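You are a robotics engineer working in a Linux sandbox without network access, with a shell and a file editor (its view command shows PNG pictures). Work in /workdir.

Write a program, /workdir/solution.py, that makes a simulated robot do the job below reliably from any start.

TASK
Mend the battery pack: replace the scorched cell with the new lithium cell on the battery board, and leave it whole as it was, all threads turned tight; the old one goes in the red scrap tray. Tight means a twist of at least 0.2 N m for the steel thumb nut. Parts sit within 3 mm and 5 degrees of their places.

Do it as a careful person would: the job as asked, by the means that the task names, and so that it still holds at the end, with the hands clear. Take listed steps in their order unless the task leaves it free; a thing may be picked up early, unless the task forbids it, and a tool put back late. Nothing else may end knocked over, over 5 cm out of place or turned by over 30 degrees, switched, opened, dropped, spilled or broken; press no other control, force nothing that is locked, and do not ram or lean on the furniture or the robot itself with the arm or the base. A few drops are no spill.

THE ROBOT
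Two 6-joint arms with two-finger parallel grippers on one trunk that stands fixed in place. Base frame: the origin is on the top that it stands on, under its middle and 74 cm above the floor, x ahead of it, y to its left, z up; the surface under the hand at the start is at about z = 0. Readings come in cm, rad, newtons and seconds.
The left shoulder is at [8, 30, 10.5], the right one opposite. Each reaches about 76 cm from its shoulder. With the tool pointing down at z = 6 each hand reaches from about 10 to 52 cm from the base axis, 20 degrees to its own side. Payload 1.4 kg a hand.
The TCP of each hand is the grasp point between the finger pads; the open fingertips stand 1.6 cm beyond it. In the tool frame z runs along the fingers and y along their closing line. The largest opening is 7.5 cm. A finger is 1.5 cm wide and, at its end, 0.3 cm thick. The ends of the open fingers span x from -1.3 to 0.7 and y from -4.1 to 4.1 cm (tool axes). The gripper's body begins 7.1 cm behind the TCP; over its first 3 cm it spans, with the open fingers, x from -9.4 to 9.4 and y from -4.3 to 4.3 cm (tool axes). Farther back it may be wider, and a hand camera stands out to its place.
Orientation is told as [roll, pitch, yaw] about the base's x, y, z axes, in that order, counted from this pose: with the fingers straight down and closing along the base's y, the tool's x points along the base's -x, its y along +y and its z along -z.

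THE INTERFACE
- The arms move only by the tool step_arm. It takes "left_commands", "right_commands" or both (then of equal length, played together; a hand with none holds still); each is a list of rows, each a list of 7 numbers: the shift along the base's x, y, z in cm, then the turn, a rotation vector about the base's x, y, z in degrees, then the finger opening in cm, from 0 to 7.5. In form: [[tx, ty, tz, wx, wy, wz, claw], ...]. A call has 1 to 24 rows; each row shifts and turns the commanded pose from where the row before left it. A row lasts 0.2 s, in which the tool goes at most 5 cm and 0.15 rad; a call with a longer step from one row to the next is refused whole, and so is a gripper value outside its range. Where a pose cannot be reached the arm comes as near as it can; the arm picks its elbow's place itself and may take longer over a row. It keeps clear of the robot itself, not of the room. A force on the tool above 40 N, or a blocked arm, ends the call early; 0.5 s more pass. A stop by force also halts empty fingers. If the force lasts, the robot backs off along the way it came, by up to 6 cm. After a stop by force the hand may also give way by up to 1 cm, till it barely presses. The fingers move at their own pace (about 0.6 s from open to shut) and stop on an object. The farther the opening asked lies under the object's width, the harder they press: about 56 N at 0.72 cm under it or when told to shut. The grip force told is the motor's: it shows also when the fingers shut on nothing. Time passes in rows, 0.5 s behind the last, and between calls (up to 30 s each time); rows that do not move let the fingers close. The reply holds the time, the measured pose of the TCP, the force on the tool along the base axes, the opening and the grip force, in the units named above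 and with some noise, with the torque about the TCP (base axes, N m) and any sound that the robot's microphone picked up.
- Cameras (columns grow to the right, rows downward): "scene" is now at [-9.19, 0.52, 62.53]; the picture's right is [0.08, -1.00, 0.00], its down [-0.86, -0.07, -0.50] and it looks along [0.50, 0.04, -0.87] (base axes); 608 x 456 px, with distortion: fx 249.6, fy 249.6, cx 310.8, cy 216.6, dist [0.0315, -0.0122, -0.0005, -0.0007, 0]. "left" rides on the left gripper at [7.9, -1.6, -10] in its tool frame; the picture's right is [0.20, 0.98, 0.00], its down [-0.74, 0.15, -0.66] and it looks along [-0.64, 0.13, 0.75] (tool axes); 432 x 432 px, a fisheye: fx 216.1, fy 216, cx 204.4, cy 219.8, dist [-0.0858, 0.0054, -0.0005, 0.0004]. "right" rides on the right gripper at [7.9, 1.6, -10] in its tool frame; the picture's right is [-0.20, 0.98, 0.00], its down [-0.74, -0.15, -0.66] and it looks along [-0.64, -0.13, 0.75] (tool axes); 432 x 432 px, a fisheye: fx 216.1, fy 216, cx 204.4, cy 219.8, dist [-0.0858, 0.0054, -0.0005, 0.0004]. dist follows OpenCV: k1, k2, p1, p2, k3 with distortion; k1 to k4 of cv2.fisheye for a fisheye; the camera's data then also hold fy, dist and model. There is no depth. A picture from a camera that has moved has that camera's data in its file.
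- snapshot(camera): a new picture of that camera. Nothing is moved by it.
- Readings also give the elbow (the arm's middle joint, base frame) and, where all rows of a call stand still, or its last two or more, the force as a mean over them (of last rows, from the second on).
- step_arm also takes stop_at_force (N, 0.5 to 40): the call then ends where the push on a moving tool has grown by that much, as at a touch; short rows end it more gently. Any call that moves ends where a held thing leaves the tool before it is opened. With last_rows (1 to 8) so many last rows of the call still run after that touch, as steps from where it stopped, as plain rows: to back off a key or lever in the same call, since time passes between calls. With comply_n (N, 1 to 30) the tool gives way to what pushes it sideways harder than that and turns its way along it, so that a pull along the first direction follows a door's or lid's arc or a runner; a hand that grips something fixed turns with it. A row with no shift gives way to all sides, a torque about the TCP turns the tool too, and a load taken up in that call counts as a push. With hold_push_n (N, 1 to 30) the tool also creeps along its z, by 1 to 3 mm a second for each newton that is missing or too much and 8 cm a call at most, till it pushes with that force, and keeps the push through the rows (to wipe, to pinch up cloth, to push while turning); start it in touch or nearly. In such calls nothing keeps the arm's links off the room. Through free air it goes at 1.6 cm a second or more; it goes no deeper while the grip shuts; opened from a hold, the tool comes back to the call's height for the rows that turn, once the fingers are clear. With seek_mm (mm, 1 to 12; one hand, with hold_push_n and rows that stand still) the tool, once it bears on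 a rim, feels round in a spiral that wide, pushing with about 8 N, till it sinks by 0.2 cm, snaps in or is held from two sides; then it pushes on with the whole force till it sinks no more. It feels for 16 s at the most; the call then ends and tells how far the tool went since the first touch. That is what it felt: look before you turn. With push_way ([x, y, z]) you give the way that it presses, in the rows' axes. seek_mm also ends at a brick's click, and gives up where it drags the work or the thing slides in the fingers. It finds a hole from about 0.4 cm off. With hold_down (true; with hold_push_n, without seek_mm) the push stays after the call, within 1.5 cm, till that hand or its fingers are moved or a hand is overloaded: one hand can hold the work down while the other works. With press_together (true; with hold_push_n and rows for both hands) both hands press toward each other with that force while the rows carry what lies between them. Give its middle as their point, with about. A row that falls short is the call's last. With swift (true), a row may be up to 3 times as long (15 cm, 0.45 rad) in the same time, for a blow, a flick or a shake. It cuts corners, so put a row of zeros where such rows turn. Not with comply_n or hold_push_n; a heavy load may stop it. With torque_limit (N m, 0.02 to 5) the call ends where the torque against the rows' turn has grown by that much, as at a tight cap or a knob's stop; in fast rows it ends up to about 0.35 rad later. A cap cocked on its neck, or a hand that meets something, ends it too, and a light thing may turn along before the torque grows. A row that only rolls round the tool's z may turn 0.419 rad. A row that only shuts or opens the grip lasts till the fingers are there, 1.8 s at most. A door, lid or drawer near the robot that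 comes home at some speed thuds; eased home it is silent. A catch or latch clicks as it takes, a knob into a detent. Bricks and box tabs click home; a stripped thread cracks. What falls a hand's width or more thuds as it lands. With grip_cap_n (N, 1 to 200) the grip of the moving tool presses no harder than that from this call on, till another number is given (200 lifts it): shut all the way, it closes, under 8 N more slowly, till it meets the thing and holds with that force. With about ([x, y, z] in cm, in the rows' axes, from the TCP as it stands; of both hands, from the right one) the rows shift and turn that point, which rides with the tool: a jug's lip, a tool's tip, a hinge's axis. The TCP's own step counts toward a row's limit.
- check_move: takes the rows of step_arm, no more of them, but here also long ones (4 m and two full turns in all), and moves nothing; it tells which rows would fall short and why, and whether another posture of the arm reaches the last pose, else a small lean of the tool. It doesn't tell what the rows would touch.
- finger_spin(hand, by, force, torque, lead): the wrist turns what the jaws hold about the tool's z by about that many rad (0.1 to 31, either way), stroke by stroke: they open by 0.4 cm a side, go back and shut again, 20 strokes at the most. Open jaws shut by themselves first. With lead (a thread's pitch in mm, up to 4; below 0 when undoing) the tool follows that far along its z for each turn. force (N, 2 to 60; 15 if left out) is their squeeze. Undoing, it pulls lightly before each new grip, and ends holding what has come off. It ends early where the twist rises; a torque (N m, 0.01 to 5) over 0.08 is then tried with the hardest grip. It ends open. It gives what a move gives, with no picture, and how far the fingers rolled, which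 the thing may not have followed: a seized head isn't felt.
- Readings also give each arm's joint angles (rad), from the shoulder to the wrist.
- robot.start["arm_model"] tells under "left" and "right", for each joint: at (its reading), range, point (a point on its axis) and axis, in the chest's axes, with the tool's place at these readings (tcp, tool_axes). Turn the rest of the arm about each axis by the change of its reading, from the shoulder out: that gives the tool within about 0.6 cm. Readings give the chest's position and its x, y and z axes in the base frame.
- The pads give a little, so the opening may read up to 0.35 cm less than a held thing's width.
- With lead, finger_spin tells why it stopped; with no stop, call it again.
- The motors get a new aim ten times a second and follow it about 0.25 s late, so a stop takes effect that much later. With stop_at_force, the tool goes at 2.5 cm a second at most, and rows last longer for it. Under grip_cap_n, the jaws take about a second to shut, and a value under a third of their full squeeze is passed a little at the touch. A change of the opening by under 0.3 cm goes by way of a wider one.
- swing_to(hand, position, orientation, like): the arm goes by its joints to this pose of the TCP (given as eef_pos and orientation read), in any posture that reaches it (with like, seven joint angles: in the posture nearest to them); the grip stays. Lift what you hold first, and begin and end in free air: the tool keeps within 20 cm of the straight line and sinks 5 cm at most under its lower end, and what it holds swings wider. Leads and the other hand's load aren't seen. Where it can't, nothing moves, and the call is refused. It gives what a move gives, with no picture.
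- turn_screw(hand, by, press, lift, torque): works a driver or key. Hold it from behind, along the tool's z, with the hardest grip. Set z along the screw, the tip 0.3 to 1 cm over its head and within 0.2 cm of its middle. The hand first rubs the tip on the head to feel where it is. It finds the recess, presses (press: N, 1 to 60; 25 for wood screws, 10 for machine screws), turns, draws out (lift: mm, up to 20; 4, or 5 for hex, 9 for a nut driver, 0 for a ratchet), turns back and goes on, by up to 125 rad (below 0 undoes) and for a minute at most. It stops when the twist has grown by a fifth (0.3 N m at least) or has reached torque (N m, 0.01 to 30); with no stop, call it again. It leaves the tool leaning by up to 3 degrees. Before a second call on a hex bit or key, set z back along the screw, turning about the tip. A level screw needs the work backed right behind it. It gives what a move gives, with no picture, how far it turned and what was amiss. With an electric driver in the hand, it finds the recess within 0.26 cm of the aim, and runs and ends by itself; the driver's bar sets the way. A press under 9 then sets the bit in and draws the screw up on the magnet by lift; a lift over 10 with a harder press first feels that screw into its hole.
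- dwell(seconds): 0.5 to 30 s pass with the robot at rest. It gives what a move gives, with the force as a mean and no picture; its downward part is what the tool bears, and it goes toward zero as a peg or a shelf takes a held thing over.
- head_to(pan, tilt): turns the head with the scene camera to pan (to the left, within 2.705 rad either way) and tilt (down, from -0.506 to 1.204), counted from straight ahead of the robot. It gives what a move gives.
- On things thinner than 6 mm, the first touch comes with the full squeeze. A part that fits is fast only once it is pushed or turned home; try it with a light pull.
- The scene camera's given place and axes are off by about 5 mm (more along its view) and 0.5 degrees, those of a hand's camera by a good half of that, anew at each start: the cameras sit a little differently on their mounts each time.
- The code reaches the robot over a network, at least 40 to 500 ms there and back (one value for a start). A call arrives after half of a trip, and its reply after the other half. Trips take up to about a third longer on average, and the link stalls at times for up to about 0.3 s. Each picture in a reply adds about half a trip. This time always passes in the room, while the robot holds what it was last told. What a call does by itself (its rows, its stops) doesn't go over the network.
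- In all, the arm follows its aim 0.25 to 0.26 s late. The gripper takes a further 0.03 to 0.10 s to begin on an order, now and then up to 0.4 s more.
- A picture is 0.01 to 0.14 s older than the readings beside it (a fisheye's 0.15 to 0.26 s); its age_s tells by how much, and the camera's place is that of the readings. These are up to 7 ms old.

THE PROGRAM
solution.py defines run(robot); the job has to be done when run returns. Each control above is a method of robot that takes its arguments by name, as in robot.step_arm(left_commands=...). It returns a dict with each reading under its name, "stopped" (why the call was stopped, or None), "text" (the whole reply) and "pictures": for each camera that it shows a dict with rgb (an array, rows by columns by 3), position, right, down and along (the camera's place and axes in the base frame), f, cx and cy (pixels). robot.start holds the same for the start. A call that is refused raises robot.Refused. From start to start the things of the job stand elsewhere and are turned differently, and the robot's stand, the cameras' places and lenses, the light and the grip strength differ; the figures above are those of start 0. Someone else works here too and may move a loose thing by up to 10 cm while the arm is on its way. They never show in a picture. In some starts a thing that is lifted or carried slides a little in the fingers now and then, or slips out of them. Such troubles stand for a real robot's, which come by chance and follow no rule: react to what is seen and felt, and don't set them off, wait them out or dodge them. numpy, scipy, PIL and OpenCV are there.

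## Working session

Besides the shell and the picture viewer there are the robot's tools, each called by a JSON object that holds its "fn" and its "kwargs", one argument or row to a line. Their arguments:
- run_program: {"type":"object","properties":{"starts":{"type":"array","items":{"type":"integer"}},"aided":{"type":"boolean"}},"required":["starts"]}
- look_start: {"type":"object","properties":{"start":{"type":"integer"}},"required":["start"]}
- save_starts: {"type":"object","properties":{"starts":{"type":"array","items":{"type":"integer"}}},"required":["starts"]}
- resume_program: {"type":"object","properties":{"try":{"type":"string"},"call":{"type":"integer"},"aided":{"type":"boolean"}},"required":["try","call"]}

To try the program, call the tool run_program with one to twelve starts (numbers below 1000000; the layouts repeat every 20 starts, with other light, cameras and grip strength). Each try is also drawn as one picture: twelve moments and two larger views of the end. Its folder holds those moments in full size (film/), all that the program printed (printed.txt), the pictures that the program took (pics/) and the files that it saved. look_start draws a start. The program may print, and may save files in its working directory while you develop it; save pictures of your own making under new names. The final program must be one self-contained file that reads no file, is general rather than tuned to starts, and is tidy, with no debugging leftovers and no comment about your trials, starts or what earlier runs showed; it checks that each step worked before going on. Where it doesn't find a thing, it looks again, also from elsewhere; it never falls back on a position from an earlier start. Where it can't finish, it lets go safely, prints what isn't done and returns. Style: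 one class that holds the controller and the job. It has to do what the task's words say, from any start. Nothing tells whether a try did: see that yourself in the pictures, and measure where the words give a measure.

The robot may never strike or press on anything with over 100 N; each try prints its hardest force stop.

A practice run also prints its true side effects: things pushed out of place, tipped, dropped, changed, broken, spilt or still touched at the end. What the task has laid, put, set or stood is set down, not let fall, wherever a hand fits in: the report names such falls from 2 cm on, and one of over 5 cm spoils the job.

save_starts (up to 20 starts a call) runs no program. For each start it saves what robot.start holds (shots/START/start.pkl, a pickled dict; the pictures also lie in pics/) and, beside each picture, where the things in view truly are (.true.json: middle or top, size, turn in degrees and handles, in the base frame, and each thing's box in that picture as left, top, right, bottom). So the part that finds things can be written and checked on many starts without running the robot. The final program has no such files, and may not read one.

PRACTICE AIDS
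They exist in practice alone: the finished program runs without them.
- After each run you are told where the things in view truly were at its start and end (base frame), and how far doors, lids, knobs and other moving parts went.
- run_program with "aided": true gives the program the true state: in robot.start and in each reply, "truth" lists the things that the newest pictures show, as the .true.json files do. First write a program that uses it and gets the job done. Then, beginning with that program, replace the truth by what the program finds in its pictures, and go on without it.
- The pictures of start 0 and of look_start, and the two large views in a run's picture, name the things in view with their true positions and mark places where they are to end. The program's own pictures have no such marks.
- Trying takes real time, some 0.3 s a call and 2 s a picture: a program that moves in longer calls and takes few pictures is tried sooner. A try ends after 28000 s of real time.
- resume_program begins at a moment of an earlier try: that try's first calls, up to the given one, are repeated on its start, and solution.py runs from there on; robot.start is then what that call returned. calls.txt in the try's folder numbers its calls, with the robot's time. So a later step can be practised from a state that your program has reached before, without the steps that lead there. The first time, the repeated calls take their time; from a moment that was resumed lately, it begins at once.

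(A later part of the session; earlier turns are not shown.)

```bash
cd /workdir; sed -n 480,900p dev/sol.py
```

```text
    def in_sight(self, points, eye, *but):
        """Which points no known thing hides from eye."""
        keep = np.ones(points.shape[:-1], bool)
        for frame, box in self.solids(*but):
            keep &= ~hidden(apply(inv(frame), points), apply(inv(frame), eye), box)
        return keep

    def unhidden(self, T, rows, eye, *but):
        return rows[self.in_sight(apply(T, rows[:, :3]), apply(T, eye), *but)]

    def thing_outline(self, thing, T, eye, colour=None):
        return self.unhidden(T, outline_of(thing, eye, thing.colour if colour is None else colour), eye, thing)

    def board_outline(self, eye):
        rows = [box_outline(MAT, None, BLUE, 1.)] + [box_outline(box, eye, -BLUE, .5) for box in (STAND, *RESTS)]
        return self.unhidden(np.eye(4), np.vstack(rows), eye)

    def pack_outline(self, eye):
        base = box_outline(BASE, eye, ORANGE, .35)
        base = base[(abs(base[:, 1]) > 5.3) | (base[:, 2] < BASE[0][2] + .01)]
        rows = np.vstack([box_outline(PLATE, None, -BLUE, .4), base, box_outline(PLUG, eye, YELLOW, .3)])
        seated = [carried(thing.seat, self.thing_outline(thing, thing.T, apply(inv(thing.seat), eye)))
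                  for thing in self.things if thing.seat is not None]
        return np.vstack([self.unhidden(self.pack, rows, eye), *seated])

    def locate(self, view, guess, spread, reaches, pivot):
        """Fits the camera's pose over the board and the pack's place on it."""
        def place(x):
            T = guess @ nudge(x, pivot)
            return T, T @ self.pack @ nudge(x[6:])
        return self.align((view, view), (self.board_outline, self.pack_outline), place,
                          [*spread, .25, .25, 0, 0, 0, .025], reaches)

    def finger_outline(self, width):
        rows = []
        for side in (-1, 1):
            for corners, outward, step in ((FINGER_OUTER, side, .2), (FINGER_INNER, -side, .25)):
                corners = (np.array(corners) + [0, width / 2, 0]) * [1, side, 1]
                rows += [line(a, b, (0, outward, 0), ANY, step) for a, b in zip(corners, corners[1:])]
            a, b = np.array([(.58, width / 2 + y, FINGER_TIP) for y in (.14, .22)]) * [1, side, 1]
            rows.append(line(a, b, (0, 0, 1), ANY, .02))
        return np.vstack(rows)

    def mask_gripper(self, view, hand):
        """Takes the hand's own fingers and body out of the picture's free area."""
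        mask = np.zeros(view.free.shape, np.uint8)
        finger = np.array([(.6, 0, FINGER_TIP), (.6, .33, FINGER_TIP), (-1, 0, FINGER_TIP), (-1, .33, FINGER_TIP),
                           *FINGER_OUTER, *FINGER_INNER, (.8, 0, -6.5), (.8, 2.7, -5), (.8, 2.7, -7), (-6, 0, -7)])
        parts = [(part + [0, hand.width / 2, 0]) * [1, side, 1]
                 for part in (finger[[0, 1, 2, 3, 4, 5, 7, 8, 9]], finger[[5, 6, 8, 9, 10, 11, 12, 13, 14]])
                 for side in (-1, 1)]
        parts += [np.array([(x, y + dy, z) for x in (-5, 1) for dy in (0, 2.5) for z in (-5.3, -14)])
                  for y in (-5, -2.5, 0, 2.5)]
        for part in parts:
            pixels = project(view.pic, apply(hand.mount, part))
            cv2.fillConvexPoly(mask, cv2.convexHull(np.round(pixels).astype(np.int32)), 1)
        view.free = view.lens * (1 - cv2.dilate(mask, np.ones((7, 7), np.uint8)))

    def blue_score(self, view, poses, rim):
        """How well the mat's blue ends at a rim, for each of these poses of it before the camera."""
        points = np.vstack([rim[:, :3] - .9 * rim[:, 6:9], rim[:, :3] + .9 * rim[:, 6:9]])
        blue = cv2.GaussianBlur(view.maps[BLUE], (0, 0), 1.5)
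        pixels = project(view.pic, spread_over(poses, points))
        inner, outer = np.split(sample(blue, pixels), 2, axis=1)
        seen = np.minimum(*np.split(sample(view.free, pixels), 2, axis=1))
        return ((inner - outer) * seen * np.sign(rim[:, 9])).sum(1)

    def board_score(self, view, poses):
        plate = carried(self.pack, box_outline(PLATE, None, -BLUE, .8))
        rim = np.vstack([box_outline(MAT, None, BLUE, 1.5), plate, box_outline(STAND, None, -BLUE, .8)])
        return self.blue_score(view, poses, rim)

    def board_in(self, pic):
        """The board's pose in the base frame from a picture of the scene camera, or None."""
        eye = inv(camera_pose(pic))
        view = self.make_view(pic, eye @ shift(30, 0))
        best = np.array([32., 0., 0.])
        for span, step in (((16, 24, .3), (1.5, 1.5, .1)), ((1.5, 1.5, .08), (.5, .5, .02))):
            grid = np.stack(np.meshgrid(*[np.arange(-a, a + 1e-6, b) for a, b in zip(span, step)]), -1)
            grid = best + grid.reshape(-1, 3)
            poses = np.array([eye @ pose(turn([0, 0, yaw]), (x, y, 0)) for x, y, yaw in grid])
            pick = self.board_score(view, poses).argmax()
            best = grid[pick]
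        view = self.make_view(pic, poses[pick])
        fit = self.locate(view, view.T, [2, 2, 1, .015, .015, .1], (5, 3, 2, 1.5), (0, 0, 0))
        if fit.good < 90 or fit.share < .35:
            return None
        found = inv(eye) @ fit.T
        return pose(turn([0, 0, rotvec(found)[2]]), [*found[:2, 3], 0])

    def look(self, hand, touching=False):
        """Takes a picture with the hand's camera and learns from it where the hand truly is."""
        pic = self.robot.snapshot(camera=hand.name)['pictures'][hand.name]
        view = self.make_view(pic, hand.mount @ inv(self.where(hand)))
        self.mask_gripper(view, hand)
        self.carry(hand)
        tcp = self.where(hand)[:3, 3]
        fit = None
        if hand.sights:
            fit = self.locate(view, view.T, [.5] * 3 + [.03] * 3, (7, 4, 2, 1.5), tcp)
        if fit is None or fit.share < .6:
            steps = np.radians(np.arange(-8, 8.1, 1.6))
            poses = np.array([view.T @ nudge([0, 0, 0, *angles], tcp) for angles in lattice(steps, steps, steps)])
            best = poses[self.board_score(view, poses).argmax()]
            wide = self.locate(view, best, [1.] * 3 + [.05] * 3, (12, 8, 5, 3, 2, 1.5), tcp)
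            if fit is None or wide.good > fit.good:
                fit = wide
        view.located = fit.good >= 50 and fit.share >= .5 and fit.doubt[:3].max() < .35
        view.shows_pack = view.located and fit.each[1][0] > max(50, .45 * fit.each[1][1])
        if view.located:
            view.T = fit.T
            if view.shows_pack:
                self.pack = inv(fit.T) @ fit.poses[1]
            if not touching:
                self.learn(hand, inv(fit.T) @ hand.mount)
            self.carry(hand)
        view.tool = inv(view.T) @ hand.mount
        return view

    def carry(self, hand):
        """Moves the poses of things along with the hand and the pack."""
        if hand.load is not None:
            hand.load.T = self.where(hand) @ hand.grip
        for thing in self.things:
            if thing.seat is not None:
                thing.T = self.pack @ thing.seat

    def calibrate(self, hand):
        """Finds how the camera sits on the hand from the open fingers in its picture."""
        view = self.look(hand)
        view.free = view.lens
        fit = self.align([view], [lambda eye: self.finger_outline(hand.width)],
                         lambda x: [hand.mount @ nudge(x, inv(hand.mount)[:3, 3])], [.4] * 3 + [.005] * 3,
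                         (12, 7, 4, 2, 1.5))
        if not view.located or fit.share < .7:
            return False
        hand.mount, hand.sights = fit.T, []
        self.learn(hand, inv(view.T) @ hand.mount)
        return True

    # ---------------------------------------------------------------- the arms

    def make_hand(self, name, side):
        start = self.robot.start
        model = start['arm_model'][name]
        chest = pose(np.array(start['chest axes']).T, start['chest position'])
        hand = Record(name=name, side=side, zero=np.array(model['at'])[JOINTS], limits=np.array(model['range'])[JOINTS],
                      points=apply(chest, model['point'])[JOINTS],
                      axes=unit(np.array(model['axis'])[JOINTS] @ chest[:3, :3].T),
                      tool=chest @ pose(turn(rotvec(np.array(model['tool_axes']).T)), model['tcp']),
                      errors=np.zeros(9), sights=[], sag=np.zeros(6), play=PLAY.copy(), load=None, grip=None,
                      first_grip=None, claw=7.5, away=False)
        hand.q = hand.aim = hand.zero.copy()
        hand.command = self.read_pose(start, name)
        hand.mount = inv(camera_pose(start['pictures'][name])) @ hand.command
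        return hand

    def read_pose(self, reply, name):
        R = Rotation.from_euler('xyz', reply[name + '_orientation']).as_matrix()
        return pose(R @ TOOL_DOWN, reply[name + '_eef_pos'])

    def chain(self, hand, q):
        """The tool's pose in the base frame at these joint angles, and its Jacobian."""
        T, axes, points = np.eye(4), [], []
        for axis, point, angle in zip(hand.axes, hand.points, q - hand.zero):
            axes.append(T[:3, :3] @ axis)
            points.append(apply(T, point))
            R = turn(axis * angle)
            T = T @ pose(R, point - R @ point)
        T = T @ hand.tool
        return T, np.hstack([np.cross(axes, T[:3, 3] - points), axes]).T

    def model(self, hand, q, exact=True):
        """The tool's true pose in the board frame at these joint readings, and its Jacobian."""
        T, J = self.chain(hand, q + hand.errors[:6])
        to_board = inv(self.board)
        T = shift(*hand.errors[6:]) @ to_board @ T
        if exact and hand.sights:
            age = np.arange(len(hand.sights))[::-1]
            far = (((hand.sight_q - q) * [1, 1, 1, 1, 1, .4]) ** 2).sum(1)
            weight = 1 / (far + .004 * (1 + np.minimum(age, 8))) ** 2
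            T = moved(T, weight @ hand.rests / (weight.sum() + 1 / .2 ** 2))
        return T, np.kron(np.eye(2), to_board[:3, :3]) @ J

    def where(self, hand):
        return self.model(hand, hand.q)[0]

    def learn(self, hand, true):
        """Fits the joints' offsets and the arm's place to all sights; the rest belongs to the last one."""
        hand.sights.append((hand.q.copy(), true))
        weight = 1 / np.array([.15] * 3 + [.008] * 3)
        prior = 1 / np.array([.035] * 6 + [1., 1., .3])
        for _ in range(2):
            A, b = [np.diag(prior)], [-prior * hand.errors]
            for q, seen in hand.sights:
                T, J = self.model(hand, q, exact=False)
                A.append(np.hstack([J, np.eye(6)[:, :3]]) * weight[:, None])
                b.append(gap(seen, T) * weight)
            hand.errors = hand.errors + np.linalg.lstsq(np.vstack(A), np.concatenate(b), rcond=None)[0]
        hand.sight_q = np.array([q for q, _ in hand.sights])
        hand.rests = np.array([gap(seen, self.model(hand, q, exact=False)[0]) for q, seen in hand.sights])
        self.carry(hand)

    def offset(self, hand, p):
        """The level way from the arm's upright axis to p."""
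        return (p - apply(inv(self.board), hand.points[0]))[..., :2]

    def bearing(self, hand, p):
        return np.arctan2(*self.offset(hand, p)[::-1])

    def reaches(self, hand, goal):
        q = self.solve(hand, goal)
        off = gap(goal, self.model(hand, q)[0])
        return norm(off[:3]) < .1 and norm(off[3:]) < .02 and abs(hand.limits.T - q).min() > .06

    def passes(self, hand, goal):
        """Whether the arm gets down to the goal, and a little nearer to its base, without meeting the robot."""
        inward = shift(*-unit(self.offset(hand, goal[:3, 3])), -.3)
        path = [self.solve(hand, T) for T in (self.raised(hand, goal), goal, inward @ goal)]
        poses = [hand.command] + [self.chain(hand, q)[0] for q in [(hand.q + path[0]) / 2, *path]]
        steps = [gap(b, a) for a, b in zip(poses, poses[1:])]
        rows = [[*step[:3].tolist(), *np.degrees(step[3:]).tolist(), hand.claw] for step in steps]
        verdict = self.robot.check_move(**{hand.name + '_commands': rows})['text']
        return "robot's body" not in verdict and 'other arm' not in verdict

    def solve(self, hand, goal, q=None, wrist=False):
        """Joint readings that bring the tool to the goal's place, and as near to its turn as they can."""
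        low, high = hand.limits[:, 0] + .03, hand.limits[:, 1] - .03
        if q is None:
            bearing, q = self.bearing(hand, goal[:3, 3]), hand.zero.copy()
            q[0] = (bearing + yaw_of(self.board)) * np.sign(hand.axes[0, 2])
            q[5] = wrapped(yaw_of(goal) - bearing) * np.sign(hand.axes[5, 2])
        q = np.clip(q, low, high)
        weight = np.array([1., 1., not wrist, 2., 2., 2.])
        for _ in range(40):
            T, J = self.model(hand, q)
            A, e = J * weight[:, None], gap(goal, T) * weight
            loose = np.array([True, not wrist, not wrist, True, True, True])
            for _ in range(3):
                step = np.zeros(6)
                step[loose] = np.linalg.solve(A[:, loose].T @ A[:, loose] + .02 * np.eye(loose.sum()),
                                              A[:, loose].T @ e)
                stuck = ((q >= high) & (step > 0)) | ((q <= low) & (step < 0))
                if not stuck.any():
                    break
                loose &= ~stuck
            q = np.clip(q + step * min(1, .4 / (abs(step).max() + 1e-9)), low, high)
            if abs(step).max() < 1e-4:
                break
        return q

    def take(self, reply):
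        """Keeps the readings of a reply."""
        for hand in self.hands:
            if hand.name + '_eef_pos' in reply:
                hand.q = self.joints_for(hand, self.read_pose(reply, hand.name),
                                         np.array(reply[hand.name + '_joint angles'])[JOINTS])
                hand.width = reply[hand.name + '_gripper_width']
                hand.squeeze = reply[hand.name + '_grip_force']
                hand.force = np.array(reply[hand.name + '_contact_force'])
                hand.moment = np.array(reply[hand.name + '_moment'])
        return reply

    def joints_for(self, hand, T, q):
        """The joint readings near q at which the tool's pose reads T."""
        for _ in range(3):
            now, J = self.chain(hand, q)
            q = q + np.linalg.lstsq(J, gap(T, now), rcond=1e-4)[0]
        return q

    def play(self, hand, aims, claw=None, **options):
        """Sends the motors through these joint aims, one row each. Returns whether nothing stopped them."""
        if claw is not None:
            hand.claw = claw
        low, high = hand.limits[:, 0] + .005, hand.limits[:, 1] - .005
        poses = [hand.command] + [self.chain(hand, np.clip(q, low, high))[0] for q in aims]
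        rows = []
        for a, b in zip(poses, poses[1:]):
            step = gap(b, a)
            n = int(max(norm(step[:3]) / 4.5, norm(step[3:]) / .148)) + 1
            rows += [[*(step[:3] / n).tolist(), *np.degrees(step[3:] / n).tolist(), hand.claw]] * n
        hand.command, hand.aim, done = poses[-1], aims[-1], True
        for first in range(0, len(rows), 24):
            reply = self.take(self.robot.step_arm(**{hand.name + '_commands': rows[first:first + 24]}, **options))
            if reply['stopped'] or 'out of reach' in reply['text']:
                self.take(self.robot.dwell(seconds=.6))
                hand.aim, hand.sag, done = hand.q.copy(), np.zeros(6), False
                hand.aim[5] -= self.chain(hand, hand.q)[1][3:, 5] @ hand.moment / STIFFNESS[5]
                hand.command = self.chain(hand, hand.aim)[0]
                break
        thing = hand.load
        if thing is not None and hand.width < 2 * thing.kind.half[0] - .5:
            hand.load, thing.T = None, None
            raise RuntimeError(f'the {thing.name} slipped out of the fingers')
        return done

    def rest(self, hand, claw=None, rows=1, **options):
        """Lets the joints stay where they are, free of strain, while the fingers move."""
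        self.play(hand, [hand.q + hand.sag] * rows, claw, **options)

    def preload(self, hand, q, push):
        """How far the aims must lie off the joints for the tool to bear down with push newtons."""
        lead = -push * self.chain(hand, q)[1][2] / 100 / STIFFNESS
        return lead + np.sign(lead) * hand.play * [0, 1, 1, 0, 0, 0]

    def follow(self, hand, path, claw=None, still=2, push=None, **options):
        """Follows a path of joint angles, each aim ahead by the lag that friction will cause.

        In free air (no push) it learns that lag; else it bears down with push newtons."""
        aims, before, way = [], hand.q, np.zeros(6)
        for q in path:
            now = np.sign(q - before) * (abs(q - before) * LEVER > .04)
            way, before = np.where(now == 0, way, now), np.where(now == 0, before, q)
            aims.append(q + hand.sag + way * hand.play + self.preload(hand, q, push or 0))
        done = self.play(hand, aims + aims[-1:] * still, claw, **options)
        if done and still and push is None and norm(hand.force) < 7:
            miss = np.clip(path[-1] - hand.q, -.016, .016)
            hand.sag = np.clip(hand.sag + .45 * miss, -.08, .08)
            hand.play = np.clip(hand.play + .12 * way * miss, .5 * PLAY, 1.8 * PLAY)
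        return done

    def path(self, hand, goal, pace, start):
        """Joint angles along the straight line to the goal, pace cm apart."""
        end = self.solve(hand, goal)
        a, b = self.model(hand, start)[0], self.model(hand, end)[0]
        step = gap(b, a)
        n = int(max(norm(step[:3]) / pace, norm(step[3:]) / .12, abs(end - start).max() / .15)) + 1
        path = []
        for s in np.arange(1, n) / n:
            q = start + s * (end - start)
            path.append(self.solve(hand, pose(self.model(hand, q)[0], a[:3, 3] + s * step[:3]), q))
        return path + [end]

    def move(self, hand, *goals, pace=3., claw=None, still=2, push=None):
        """Moves along straight lines through the goals."""
        path = []
        for goal in goals:
            path += self.path(hand, goal, pace, path[-1] if path else hand.q)
        off = gap(goals[-1], self.model(hand, path[-1])[0])
        if norm(off[:3]) > 1. or norm(off[3:]) > .6:
            raise RuntimeError(f'a pose is out of reach for the {hand.name} arm')
        if not self.follow(hand, path, claw, still, push):
            raise RuntimeError(f'the {hand.name} arm was stopped on its way')

    def press(self, hand, force):
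        """Bears down or, below zero, pulls upward. Tells how far the hand rose."""
        before = self.where(hand)
        self.follow(hand, [hand.q], still=3, push=force)
        return self.where(hand)[2, 3] - before[2, 3]

    def trim(self, hand, point, goal, within=.045, tries=8, yaw=None):
        """Brings a point of the tool to the goal with shoulder and wrist alone; returns what is left."""
        lead = np.zeros(6)
        for n in range(tries + 1):
            T, J = self.model(hand, hand.q)
            arm = T[:3, :3] @ point
            J = np.vstack([J[:3] + np.cross(J[3:].T, arm).T, J[5]])
            off = np.r_[goal - T[:3, 3] - arm, 0 if yaw is None else wrapped(yaw - yaw_of(T))]
            used = np.array([True, True, abs(off[2]) > 3 * within, yaw is not None])
            want, joints = np.zeros(6), np.array([3, 4, 1, 5])[used]
            want[joints] = np.linalg.solve(J[used][:, joints], off[used])
            want *= abs(want) * LEVER > within
            if n == tries or not want.any() or norm(hand.force) > 8:
                return off
            way, before = np.sign(want), hand.q
            lead = want + way * np.maximum(.8 * hand.play, way * lead)
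            self.play(hand, [before + hand.sag + lead] * 2)
            lead -= hand.q - before

    # ---------------------------------------------------------------- finding things

    def columns(self, points, *but):
        """For each solid, taken as a column on the mat, how far the points lie beside it, and its top."""
        for frame, box in self.solids(*but):
            heights = apply(frame, lattice(*zip(*box)))[:, 2]
            local = apply(inv(frame), points * [1, 1, 0] + [0, 0, heights.mean()])
            level = abs(frame[2, :3]) < .7
            yield norm(np.maximum(0, np.maximum(box[0] - local, local - box[1])) * level, axis=-1), heights.max()

    def room(self, points, *but):
        """For each point the distance to the nearest thing."""
        return np.min([np.hypot(beside, np.maximum(0, points[..., 2] - top))
                       for beside, top in self.columns(points, *but)], 0)

    def floor(self, places, thing):
        """The height on which a thing would rest at each place; nan where another thing is in its way."""
        away = [thing, *[hand.load for hand in self.hands], *[self.old] * (thing is self.tray)]
        floor = np.max([ground(places)] + [top * (beside < .3) for beside, top in self.columns(places, *away)], 0)
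        if thing.kind is NUT:    # not on the other nut, nor on the holes of the loose bar, which look like one
            taken = [nut.T[:3, 3] for nut in self.nuts if nut.T is not None and all(nut is not one for one in away)]
            if self.bar.seat is None and self.bar.T is not None:
                taken += list(apply(self.bar.T, lattice([0], [POST_Y, -POST_Y], [0])))
            for p in taken:
                floor[norm((places - p)[:, :2], axis=1) < 1.8] = np.nan
        return floor

    def rests(self, thing):
        """The ways in which a thing can rest on a level floor."""
        return [np.eye(4)] * thing.kind.round + [spin(yaw) @ tilted(tilt) for tilt, yaws in thing.kind.rests
                                                 for yaw in yaws]

    def leanings(self, thing):
        """The ways in which a long thing can rest with one end on something higher."""
        long = 2 if thing.kind is CELL else 1
        return [pose(turn(slope * np.cross(T[:3, long], [0, 0, 1]))) @ T for T in self.rests(thing)
                if abs(T[2, long]) < .1 and (thing.kind.round or abs(T[2, 2]) > .9) for slope in thing.kind.slopes]

    def likeness(self, view, thing, poses, strict=False):
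        """How much the picture looks like the thing at each of these like poses; if strict, hidden parts are left out."""
        score, eye, rest = np.ones(len(poses)), inv(view.T)[:3, 3], poses[0]
        if thing.kind is CELL:
            poses = faced(poses, eye)
        for marks, colour in marks_of(thing, rest, eye):
            hopeful = score > .15
            points = spread_over(poses[hopeful], marks)
            pixels = project(view.pic, apply(view.T, points))
            seen = sample(view.free, pixels) * (not strict or self.in_sight(points, eye, thing))
            enough = len(marks) * (.33 if thing.kind is BAR else .7)
            score[hopeful] *= (sample(view.maps[colour], pixels) * seen).sum(1) / seen.sum(1).clip(enough)
        hopeful = score > .15
        if thing.kind is NUT and lies(NUT, rest):
```

```bash
cd /workdir; sed -n 900,1330p dev/sol.py
```

```text
        if thing.kind is NUT and lies(NUT, rest):
            around = poses[hopeful, None, :3, 3] + arc(2., .3, ANY, 12)[:, :3]
            score[hopeful] *= .9 * sample(view.maps[BLUE], project(view.pic, apply(view.T, around))).mean(1) ** 2
        elif thing.kind is NUT:
            score[hopeful] *= self.disc_likeness(view, poses[hopeful])
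        return score * (score > .15)

    def agreement(self, views, thing, poses):
        return np.prod([self.likeness(view, thing, poses, True) for view in views], 0) ** (1 / len(views))

    def disc_likeness(self, view, poses):
        """How clearly a level nut stands out all round, and shows its dark hole, at each of these poses."""
        def tones(points):
            return sample(view.rgb, project(view.pic, points @ np.swapaxes(T[:, :3, :3], 1, 2) + T[:, None, :3, 3]))

        T, up, angles = view.T @ poses, np.array([0, 0, 1.]), ALL_YAWS[::2, None]
        sight = unit(inv(T)[:, None, :3, 3])
        side = unit(np.cross(sight, [0, .01, 1]))
        ways = np.cos(angles) * side + np.sin(angles) * np.cross(sight, side)
        rim, face = NUT.half[0] * unit(ways * [1, 1, 0]), NUT.half[2] * up * np.sign(sight)
        inside = tones(.65 * rim + up * (NUT.waist + DISC / 2 * np.clip(2 * sight, -1, 1)))
        around = tones(rim + .45 * ways + up * (NUT.waist + DISC / 2 * np.sign(ways)))
        ring, hole = (tones(face + arc(radius, 0, ANY, 6)[:, :3]).mean(1) for radius in (.6, .1))
        uneven = 6 + norm(inside - inside.mean(1, keepdims=True), axis=2).mean(1)
        step, pit = np.sort(norm(around - inside, axis=2)).T[1:7], (ring - hole).sum(1).clip(0)
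        return (step / (step + uneven)).mean(0) * (.5 + .7 * pit / (pit + uneven))

    def fit_thing(self, views, thing, T, spread, reaches, colour=None):
        """Fits a thing's pose, starting from T; the spread counts along the board's axes."""
        def outline(eye):
            return self.thing_outline(thing, T, eye, colour)

        fit = self.align(views, [outline] * len(views), lambda x: [view.T @ nudge(x, T[:3, 3]) @ T for view in views],
                         spread, reaches)
        fit.T = inv(views[0].T) @ fit.T
        return fit

    def clearness(self, view, thing, T):
        """Counts the edges that a thing at T has in the picture, less those that it should have and has not."""
        def step(way, side):
            return norm(sum(sample(view.rgb, at + .7 * way + s * side) - sample(view.rgb, at - .7 * way + s * side)
                            for s in (-1, 0, 1)), axis=1) / 3

        rows = carried(view.T @ T, self.thing_outline(thing, T, inv(view.T @ T)[:3, 3]))
        at = project(view.pic, rows[:, :3])
        along = unit(project(view.pic, rows[:, :3] + .02 * rows[:, 3:6]) - at)
        across = along[:, ::-1] * [1, -1]
        edge, grain = step(across, along), step(along, across / 2)
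        return (edge / (edge + grain + 4) - .38) @ (sample(view.free, at) > .9)

    def places(self, thing, near=None, within=0., but=()):
        """Points on the floor where a loose thing may be: on and around the mat, or within some cm of a point."""
        places = lattice(*[np.arange(low - 8, high + 8, thing.kind.step) for low, high in np.array(MAT).T[:2]], [0])
        if within:
            places = places[norm(places[:, :2] - near[:2], axis=1) < within]
        for p in but:
            places = places[norm(places[:, :2] - p[:2], axis=1) > 2]
        places[:, 2] = self.floor(places, thing)
        return places[places[:, 2] <= (MAT_TOP if thing.kind is TRAY else CLEAR)]

    def guesses(self, views, thing, places, rests, alike=.8):
        """The likeliest poses of a loose thing, each with its likeness; near ones with axes this alike count as one."""
        poses, scores, guesses = [], [], []
        for rest in rests if len(places) else ():
            some = np.tile(rest, (len(places), 1, 1))
            some[:, :3, 3] = places + [0, 0, height(thing.kind, rest)]
            rough = sum(self.likeness(view, thing, some) for view in views)
            some = some[np.argsort(-rough)[:min(150, np.count_nonzero(rough))]]
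            if len(some):
                poses += list(some)
                scores += list(self.agreement(views, thing, some))
        poses, scores = np.array(poses), np.array(scores)
        while len(guesses) < 10 and (scores > .25).any():
            T = poses[scores.argmax()]
            guesses.append((scores.max(), T))
            scores[(norm(poses[:, :3, 3] - T[:3, 3], axis=1) < 2) & (poses[:, :3, 2] @ T[:3, 2] > alike)] = 0
        return guesses

    def match(self, view, thing, T):
        """The best fit of a resting thing near T."""
        size = view.pic['f'] / norm(apply(view.T, T[:3, 3]))
        fits = [self.fit_thing([view], thing, T, [.5, .5, 0, 0, 0, .15], [*np.ceil(size * np.array(reaches)), 1.5])
                for reaches in ((.6, .3), (.25, .25))]
        for fit in fits:
            fit.merit = .25 + self.clearness(view, thing, fit.T) / 25 if thing.kind is NUT else fit.share
        return max(fits, key=lambda fit: fit.merit * (fit.good >= 15))

    def tilted_guesses(self, views, thing, T):
        """Guesses from fits near T to several views at once, in which height and tilt are free."""
        colour, tilts = (DARK, (0, np.pi)) if thing.kind is BAR else (thing.colour, (0,))
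        T = self.fit_thing(views, thing, T, [1, 1, 1, .3, .3, .15], (14, 11, 8, 5), colour).T
        poses = [self.fit_thing(views, thing, T @ tilted(tilt), [.5] * 3 + [.15] * 3, (5, 4, 3, 2)).T for tilt in tilts]
        return [(self.agreement(views, thing, T[None])[0] - .1, T) for T in poses]

    def find(self, views, thing, guesses, least):
        """The best of the guessed poses of a thing whose edges fit the views with this merit at the least, or None."""
        best, most = None, 2 * least
        for score, T in guesses:
            fits = [self.match(view, thing, T) for view in views]
            fit, merit = max(fits, key=lambda fit: fit.merit), score + np.mean([fit.merit for fit in fits])
            if fit.good >= 15 and fit.merit > least and merit > most:
                best, most = fit.T, merit
        if best is None or thing.kind.round:
            return best
        return best @ spin(np.pi * (best[:3, 1] @ (self.pack if thing.T is None else thing.T)[:3, 1] < 0))

    def spot(self, view, thing, least=.575, but=()):
        """The pose of a loose thing anywhere in one view, or None."""
        guesses = self.guesses([view], thing, self.places(thing, but=but), self.rests(thing),
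                               -2 if thing.kind is NUT else .8)
        return self.find([view], thing, guesses, least)

    def scene_view(self):
        pic = self.robot.snapshot(camera='scene')['pictures']['scene']
        view = self.make_view(pic, inv(camera_pose(pic)) @ self.board)
        view.T = self.locate(view, view.T, [1, 1, 1, .015, .015, .02], (5, 3, 2, 1.5), (0, 0, 0)).T
        return view

    def find_pack(self):
        """Looks whether the pack has been moved, and where to."""
        self.make_way(None)
        view, steps = self.scene_view(), np.arange(-12, 12.1, .75)
        packs = np.array([shift(x, y) @ self.pack @ spin(yaw) for x, y, yaw in lattice(steps, steps, steps[::2] / 15)])
        best = packs[self.blue_score(view, view.T @ packs, box_outline(PLATE, None, -BLUE, .8)).argmax()]
        fits = [self.align([view], [self.pack_outline], lambda x: [view.T @ T @ nudge(x)], [.5, .5, 0, 0, 0, .05],
                           (3, 2, 1.5)) for T in (self.pack, best)]
        if fits[1].good > 1.3 * fits[0].good or fits[0].share > .5:
            self.pack = inv(view.T) @ max(fits, key=lambda fit: fit.good).T
        for hand in self.hands:
            self.carry(hand)

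    def close_views(self, points):
        """Views of some points from the free hands, each from another side; those that show most come first."""
        p, yaws = points.mean(0), ALL_YAWS
        for share, lean, hand in product((.85, .5), (.35, .1, .55), self.by_distance(p)):
            while hand.load is None:
                poses = [self.raised(hand, tool_pose(p + [0, 0, 7], yaw, lean)) for yaw in yaws]
                poses = [T for T in poses if self.in_sight(points, (T @ inv(hand.mount))[:3, 3]).mean() > share]
                tool = self.choose(hand, poses, 7.5)
                if tool is None:
                    break
                self.travel(hand, tool, claw=7.5)
                yield self.look(hand)
                yaws = yaws[np.cos(yaws - yaw_of(tool)) < .4]

    def glances(self):
        """Views of the board: from the head, then from the hands around the pack and all over the mat."""
        self.make_way(None)
        yield self.scene_view()
        for x, y in ((-4, -4), (4, -4), (4, 5), (-4, 5), (-6, 20), (8, 20), (-6, -20), (8, -20), (3, 33), (3, -33)):
            yield from islice(self.close_views(np.array([[x, y, 3.]])), 1)

    def hints(self, thing):
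        """Poses at which a loose thing may be: its last one, then what looks a little like it anywhere."""
        last, thing.T, tried = thing.T, None, []
        if last is not None:
            yield last
        if thing.kind is CELL and self.old is not None and self.old.seat is None:
            yield self.pack @ thing.place
        for view in self.glances():
            for _ in range(3):
                T = self.spot(view, thing, .35, tried)
                if T is None:
                    break
                tried.append(T[:3, 3])
                yield T

    def examine(self, thing, hint):
        """Looks from close by whether a loose thing is near a pose; returns how it rests there, or None."""
        p, middle = hint[:3, 3], apply(hint, np.linspace(-.8, .8, 7)[:, None] * thing.kind.half * (thing.kind.half > 3))
        views = list(islice(self.close_views(middle), 1 if thing.kind is TRAY else 2))
        if not views:
            return hint if thing.kind is TRAY else None
        guesses = [(.4, hint), *self.guesses(views, thing, self.places(thing, p, 2.5), self.rests(thing))]
        if thing.kind.slopes:
            places = self.places(thing, p, 4.)
            places = np.vstack([places, places[places[:, 2] > MAT_TOP] * [1, 1, 0] + [0, 0, MAT_TOP]])
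            for _, T in guesses[:5] + self.guesses(views, thing, places, self.leanings(thing), .97)[:5]:
                guesses += [guess for guess in self.tilted_guesses(views, thing, T) if guess[0] > .15]
        return self.find(views, thing, guesses, .55)

    def seek(self, thing):
        """Finds a loose thing. The thread may have caught a nut that has dropped onto its stud."""
        for hint in self.hints(thing):
            thing.T = self.examine(thing, hint)
            if thing.T is not None:
                if thing.kind is NUT and norm(gap(thing.T, self.pack @ thing.place)[[0, 1, 3, 4]]) < .6:
                    self.set_turns(thing, THREAD_TURNS)
                return
        raise RuntimeError(f'the {thing.name} is not to be seen')

    def still_there(self, view, thing):
        """Measures a loose thing's pose anew; returns False if it should be in sight and is not."""
        T = view.T @ thing.T
        pixels = project(view.pic, apply(T, self.thing_outline(thing, thing.T, inv(T)[:3, 3])[:, :3]))
        rests = [pose(thing.T)] if thing.kind.round else self.rests(thing)
        guesses = [(.5, thing.T), *self.guesses([view], thing, self.places(thing, thing.T[:3, 3], 1.5), rests)]
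        T = self.find([view], thing, guesses, .45)
        if T is None:
            return (sample(view.free, pixels) > .9).sum() < 25
        thing.T = T
        return True

    def sits(self, view, thing):
        """Whether the picture shows a seated thing's edges where they belong."""
        return self.fit_thing([view], thing, thing.T, [.08] * 3 + [.01] * 3, (3, 2, 1.5), ANY).share > .55

    def shows(self, view, cell, heights, colour):
        """How much of a colour the near side of a cell shows at these heights; nan where it is hidden."""
        eye = inv(view.T)[:3, 3]
        points = apply(faced(cell.T, eye), lattice([CELL.half[0]], [0], heights))
        pixels = project(view.pic, apply(view.T, points))
        seen = self.in_sight(points, eye, cell) & (sample(view.free, pixels) > .9)
        return sample(view.maps[colour], pixels)[seen].mean() if seen.sum() > 1 else np.nan

    def find_scorched(self):
        """Finds the one cell in the pack whose wrapper has lost its green."""
        for view in self.glances():
            green = np.array([self.shows(view, cell, np.linspace(-1.5, 1.5, 7), GREEN) for cell in self.cells])
            if (green < .25).sum() == 1 and (green > .5).sum() == len(green) - 1:
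                self.old = self.cells[green.argmin()]
                self.old.name, self.old.colour, self.new.place = 'scorched cell', ANY, self.old.place
                return
        raise RuntimeError('no single cell looks scorched')

    def check_hold(self, hand, view):
        """Measures where the load lies in the fingers, in case it has slid. A cell seen end-on does not tell."""
        def grip(x, drop):
            return shift(*-(drop + x[6]) * view.tool[2, :3]) @ nudge(x, TIP - [0, 0, .5]) @ hand.grip

        thing, T = hand.load, view.tool @ hand.grip
        if thing.kind is CELL and abs(unit(inv(hand.mount @ hand.grip)[:3, 3])[2]) > .92:
            return
        girth = .03 * thing.kind.round    # a round thing looks a little thinner than it is
        drops = np.arange(0, thing.kind.depth, .7)
        trials = [(0, [.02, .03, .02, .005, .003, .005, .03], (2, 1.5)),
                  *[(drop, [.08, .05, .08, .015, .08, .015, .5], (9, 6, 4, 2, 1.5)) for drop in drops]]
        same, *others = (
            self.align([view], [lambda eye: self.thing_outline(thing, T, eye)],
                       lambda x: [hand.mount @ grip(x, drop) @ np.diag([1 + x[7], 1 + x[7], 1, 1])],
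                       [*spread, girth], reaches)
            for drop, spread, reaches in trials)
        drop, slid = max(zip(drops, others), key=lambda pair: pair[1].share)
        gain = .23 if thing.kind is NUT else .15
        if slid.share > max(.55, same.share + gain) and slid.good > max(15, same.good + 6):
            hand.grip = grip(slid.x, drop)
            self.carry(hand)

    # ---------------------------------------------------------------- moving things

    def bulk(self, hand):
        """Points on the gripper and its load, in the tool frame."""
        if hand.load is None:
            return hull(hand.claw)
        return np.vstack([hull(hand.width), apply(hand.grip, corners(hand.load.kind, 2.))])

    def raised(self, hand, T):
        """The tool's pose T, lifted till gripper and load clear everything."""
        return shift(z=max(0, CLEAR - apply(T, self.bulk(hand))[:, 2].min())) @ T

    def route(self, hand, goal):
        """Poses from over the hand's place to over the goal. A load stays low, so that it cannot fall far."""
        start = self.where(hand)
        if hand.load is None:
            return [self.raised(hand, start), self.raised(hand, goal)]
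        poses = np.array([start] + [self.model(hand, q)[0] for q in self.path(hand, goal, 2.5, hand.q)])
        points, places = spread_over(poses, self.bulk(hand)), poses[:, :3, 3]
        tops = np.max([top * (beside < 2.5) for beside, top in self.columns(points, hand.load)], 0)
        rises = (tops.clip(MAT_TOP + 1.2) + 1.8 - points[..., 2]).max(1)
        rises[[0, -1]] = rises[[0, -1]].clip(0)
        heights = (places[:, 2] + rises - 1.5 * norm(places[:, None, :2] - places[:, :2], axis=2)).max(1)
        return [pose(T, [*T[:2, 3], z]) for T, z in zip(poses, heights)]

    def travel(self, hand, goal, claw=None):
        """Goes to the goal at a height that clears everything, with the other hand out of the way."""
        self.make_way(hand)
        hand.away = True
        above, *onward = self.route(hand, goal)
        if above[2, 3] > self.where(hand)[2, 3] + .3:
            self.move(hand, above, pace=1.5, still=0)
        self.move(hand, *onward, goal, claw=claw)

    def rise(self, hand):
        self.move(hand, self.route(hand, self.where(hand))[0], pace=1.5)

    def make_way(self, hand):
        for other in self.hands:
            if other is not hand:
                self.go_home(other)

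    def go_home(self, hand):
        if hand.away:
            home = self.raised(hand, self.model(hand, hand.zero)[0])
            self.move(hand, *self.route(hand, home))
            hand.away = False

    def by_distance(self, *points):
        return sorted(self.hands, key=lambda hand: max(norm(self.offset(hand, p)) for p in points))

    def feasible(self, hand, poses, width, *but, room=0.):
        """Those of these poses of the tool that are in reach and leave room around the gripper; the best first."""
        points, options = hull(width), []
        tools = spread_over(np.reshape(poses, (-1, 4, 4)), points)
        for T, free, heights in zip(poses, self.room(tools, *but), tools[..., 2] - ground(tools)):
            clear = not room or (free.min() >= room and heights.min() > -.1)
            if clear and np.minimum(free, heights)[points[:, 2] < -1].min() > .5:
                roll = yaw_of(T) - self.bearing(hand, T[:3, 3])
                options.append((.05 * np.exp(-2 * free).sum() - min(2.5, free.min()) - .4 * np.cos(roll), T))
        for _, T in sorted(options, key=lambda option: option[0]):
            if self.reaches(hand, T) and self.reaches(hand, shift(z=3) @ T):
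                yield T

    def choose(self, hand, poses, width, *but, room=0.):
        """The best feasible one of these poses at which the arm keeps off the robot, or None."""
        for T in self.feasible(hand, poses, width, *but, room=room):
            self.make_way(hand)
            if self.passes(hand, T):
                return T
        return None

    def placings(self, kind, grip, T, yaws):
        """The poses of the tool that bring a thing with this grip to T; for a round thing one at each yaw."""
        tool = T @ inv(grip)
        return [nudge([0, 0, 0, 0, 0, yaw - yaw_of(tool)], T[:3, 3]) @ tool for yaw in yaws] if kind.round else [tool]

    def grasp_at(self, kind, T, yaw, lean):
        """The tool's pose for gripping a thing at T."""
        if toppled(kind, T):
            tool = tool_pose(apply(T, [0, 0, kind.waist]), yaw, lean) @ shift(*-PAD)
        else:
            tool = tool_pose(T[:3, 3] + [0, 0, kind.half[2] - kind.depth], yaw, lean) @ shift(*-TIP)
        lowest = apply(tool, [TIP - [.8, 0, 0], TIP + [.8, 0, 0]])[:, 2].min() - T[2, 3] + height(kind, T)
        least = .5 if T[2, 3] > BAR_TOP else .15    # the fingertips must not catch the bar beneath a nut
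        return shift(z=max(0, least - lowest) * kind.round) @ tool

    def yaws(self, thing):
        """The yaws of the tool at which a thing can be gripped."""
        if lies(thing.kind, thing.T):
            return np.arctan2(thing.T[1, 2], thing.T[0, 2]) + np.array([0, np.pi])
        if thing.kind.round and thing.seat is None:
            return ALL_YAWS
        return yaw_of(thing.T if thing.seat is None else self.pack) + ACROSS

    def askew(self, thing, tool):
        """By how much the tool is turned against the nearest yaw at which it grips a thing squarely."""
        return min(wrapped(yaw_of(tool) - self.yaws(thing)), key=abs)

    def pick(self, hand, thing, grasp, claw):
        """Grips a thing from above and lifts it."""
        kind, askew, planned = thing.kind, self.askew(thing, grasp), thing.T[:3, 3]
        over = shift(*(kind.depth + 1.3) * unit([0, 0, 1] - grasp[2, 1] * grasp[:3, 1]))
        self.travel(hand, self.raised(hand, over @ grasp), claw=claw)
        for near in (False, True):
            if near:
                self.move(hand, over @ grasp)
            view = self.look(hand)
            if thing.seat is not None and not (view.shows_pack and self.sits(view, thing)):
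                seat, thing.seat = thing.seat, None
                view = self.look(hand)
                if not view.shows_pack:
                    thing.seat = seat
                    raise RuntimeError('the pack is not where it was')
            if thing.seat is None and not self.still_there(view, thing):
                thing.T = None
                raise RuntimeError(f'the {thing.name} is not where it was')
            grasp = shift(*thing.T[:3, 3]) @ spin(askew - self.askew(thing, grasp)) @ shift(*-planned) @ grasp
            planned = thing.T[:3, 3]
        self.move(hand, grasp, pace=.7, still=3)
        self.trim(hand, TIP, apply(grasp, TIP), .07, 4)
        if not (self.shut(hand, 2 * kind.half[0], 40) and self.lift(hand, thing)):
            self.rest(hand, claw)
            if thing.seat is None:
                thing.T = None
            raise RuntimeError(f'the {thing.name} could not be lifted')

    def shut(self, hand, width, force):
        self.rest(hand, 0., 2, grip_cap_n=force)
        return abs(hand.width - width) < .35

    def lift(self, hand, thing):
        """Notes how the thing lies in the fingers and raises it straight up."""
        view = self.look(hand, touching=True)
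        if thing.seat is None:
            T = squared(thing.kind, thing.T, view.tool)
            fit = self.fit_thing([view], thing, T, [.3, .3, 0, 0, 0, .05], (6, 3, 2, 1.5))
            thing.T = fit.T if fit.share > .5 else T
        if thing.kind.round:
            thing.T = thing.T @ spin(yaw_of(inv(thing.T) @ view.tool))
        start, seat, on_pack = self.where(hand), thing.seat, thing.seat is not None or thing.T[2, 3] > POST_TOP
        hand.load, thing.seat = thing, None
        hand.grip = hand.first_grip = inv(view.tool) @ thing.T
        self.move(hand, shift(z=2.) @ start, pace=.4, push=0)
        if on_pack and not (self.where(hand)[2, 3] > start[2, 3] + 1.2 and self.look(hand, True).shows_pack):
            self.move(hand, start, pace=.4, push=0)
            hand.load, thing.seat = None, seat
            return False
        if seat is not None and thing.kind is CELL:
            tool = shift(z=PASSING) @ self.pack @ seat @ inv(hand.grip)
            self.move(hand, tool, shift(*self.way_out(hand, tool, self.tray.T)) @ tool, pace=1.)
        self.rise(hand)
        self.check_hold(hand, self.look(hand))
        return True

    def way_out(self, hand, tool, toward):
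        """The way out of the row for a cell that the tool holds over its slot: level if a side is free, else up."""
        near_side = toward is not None and apply(inv(self.pack), toward[:3, 3])[0] < -2
        for side in (-1, 1) if near_side else (1, -1):
            way = 6.5 * side * self.pack[:3, 0]
            tools = np.array([shift(*share * way) @ tool for share in (.5, .75, 1)])
            if (self.room(spread_over(tools, self.bulk(hand)), hand.load).min() > .6
                    and self.choose(hand, tools[-1:], hand.width, hand.load) is not None):
                return way
        return np.array([0, 0, 9.])

    def rightings(self, kind, T):
        """Grasps of a toppled thing at T from which the wrist can turn it up by a right angle."""
        heading = np.arctan2(T[1, 2], T[0, 2])
        ways = zip(heading + np.array([0, np.pi]), RIGHTING_LEANS) if lies(kind, T) else product(ALL_YAWS, RIGHTING_LEANS)
        return [self.grasp_at(kind, T, yaw, lean) for yaw, lean in ways]

    def handy(self, hand, thing, T, yaws=(0,)):
        """Whether the hand could go on with a thing at T, also turned by the yaws: a lying cell must be set up."""
        if thing.kind is not CELL or not lies(CELL, T):
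            return True
        grasps = [self.rightings(CELL, nudge([0, 0, 0, 0, 0, yaw], T[:3, 3]) @ T) for yaw in yaws]
        return all(list(self.feasible(hand, some, 4.2, thing)) for some in grasps)

    def free_spot(self, hand, taker):
        """A pose of the hand's load on a free part of the mat, handy for the taker; upright if it can be."""
        thing, kind = hand.load, hand.load.kind
        self.make_way(hand)
```

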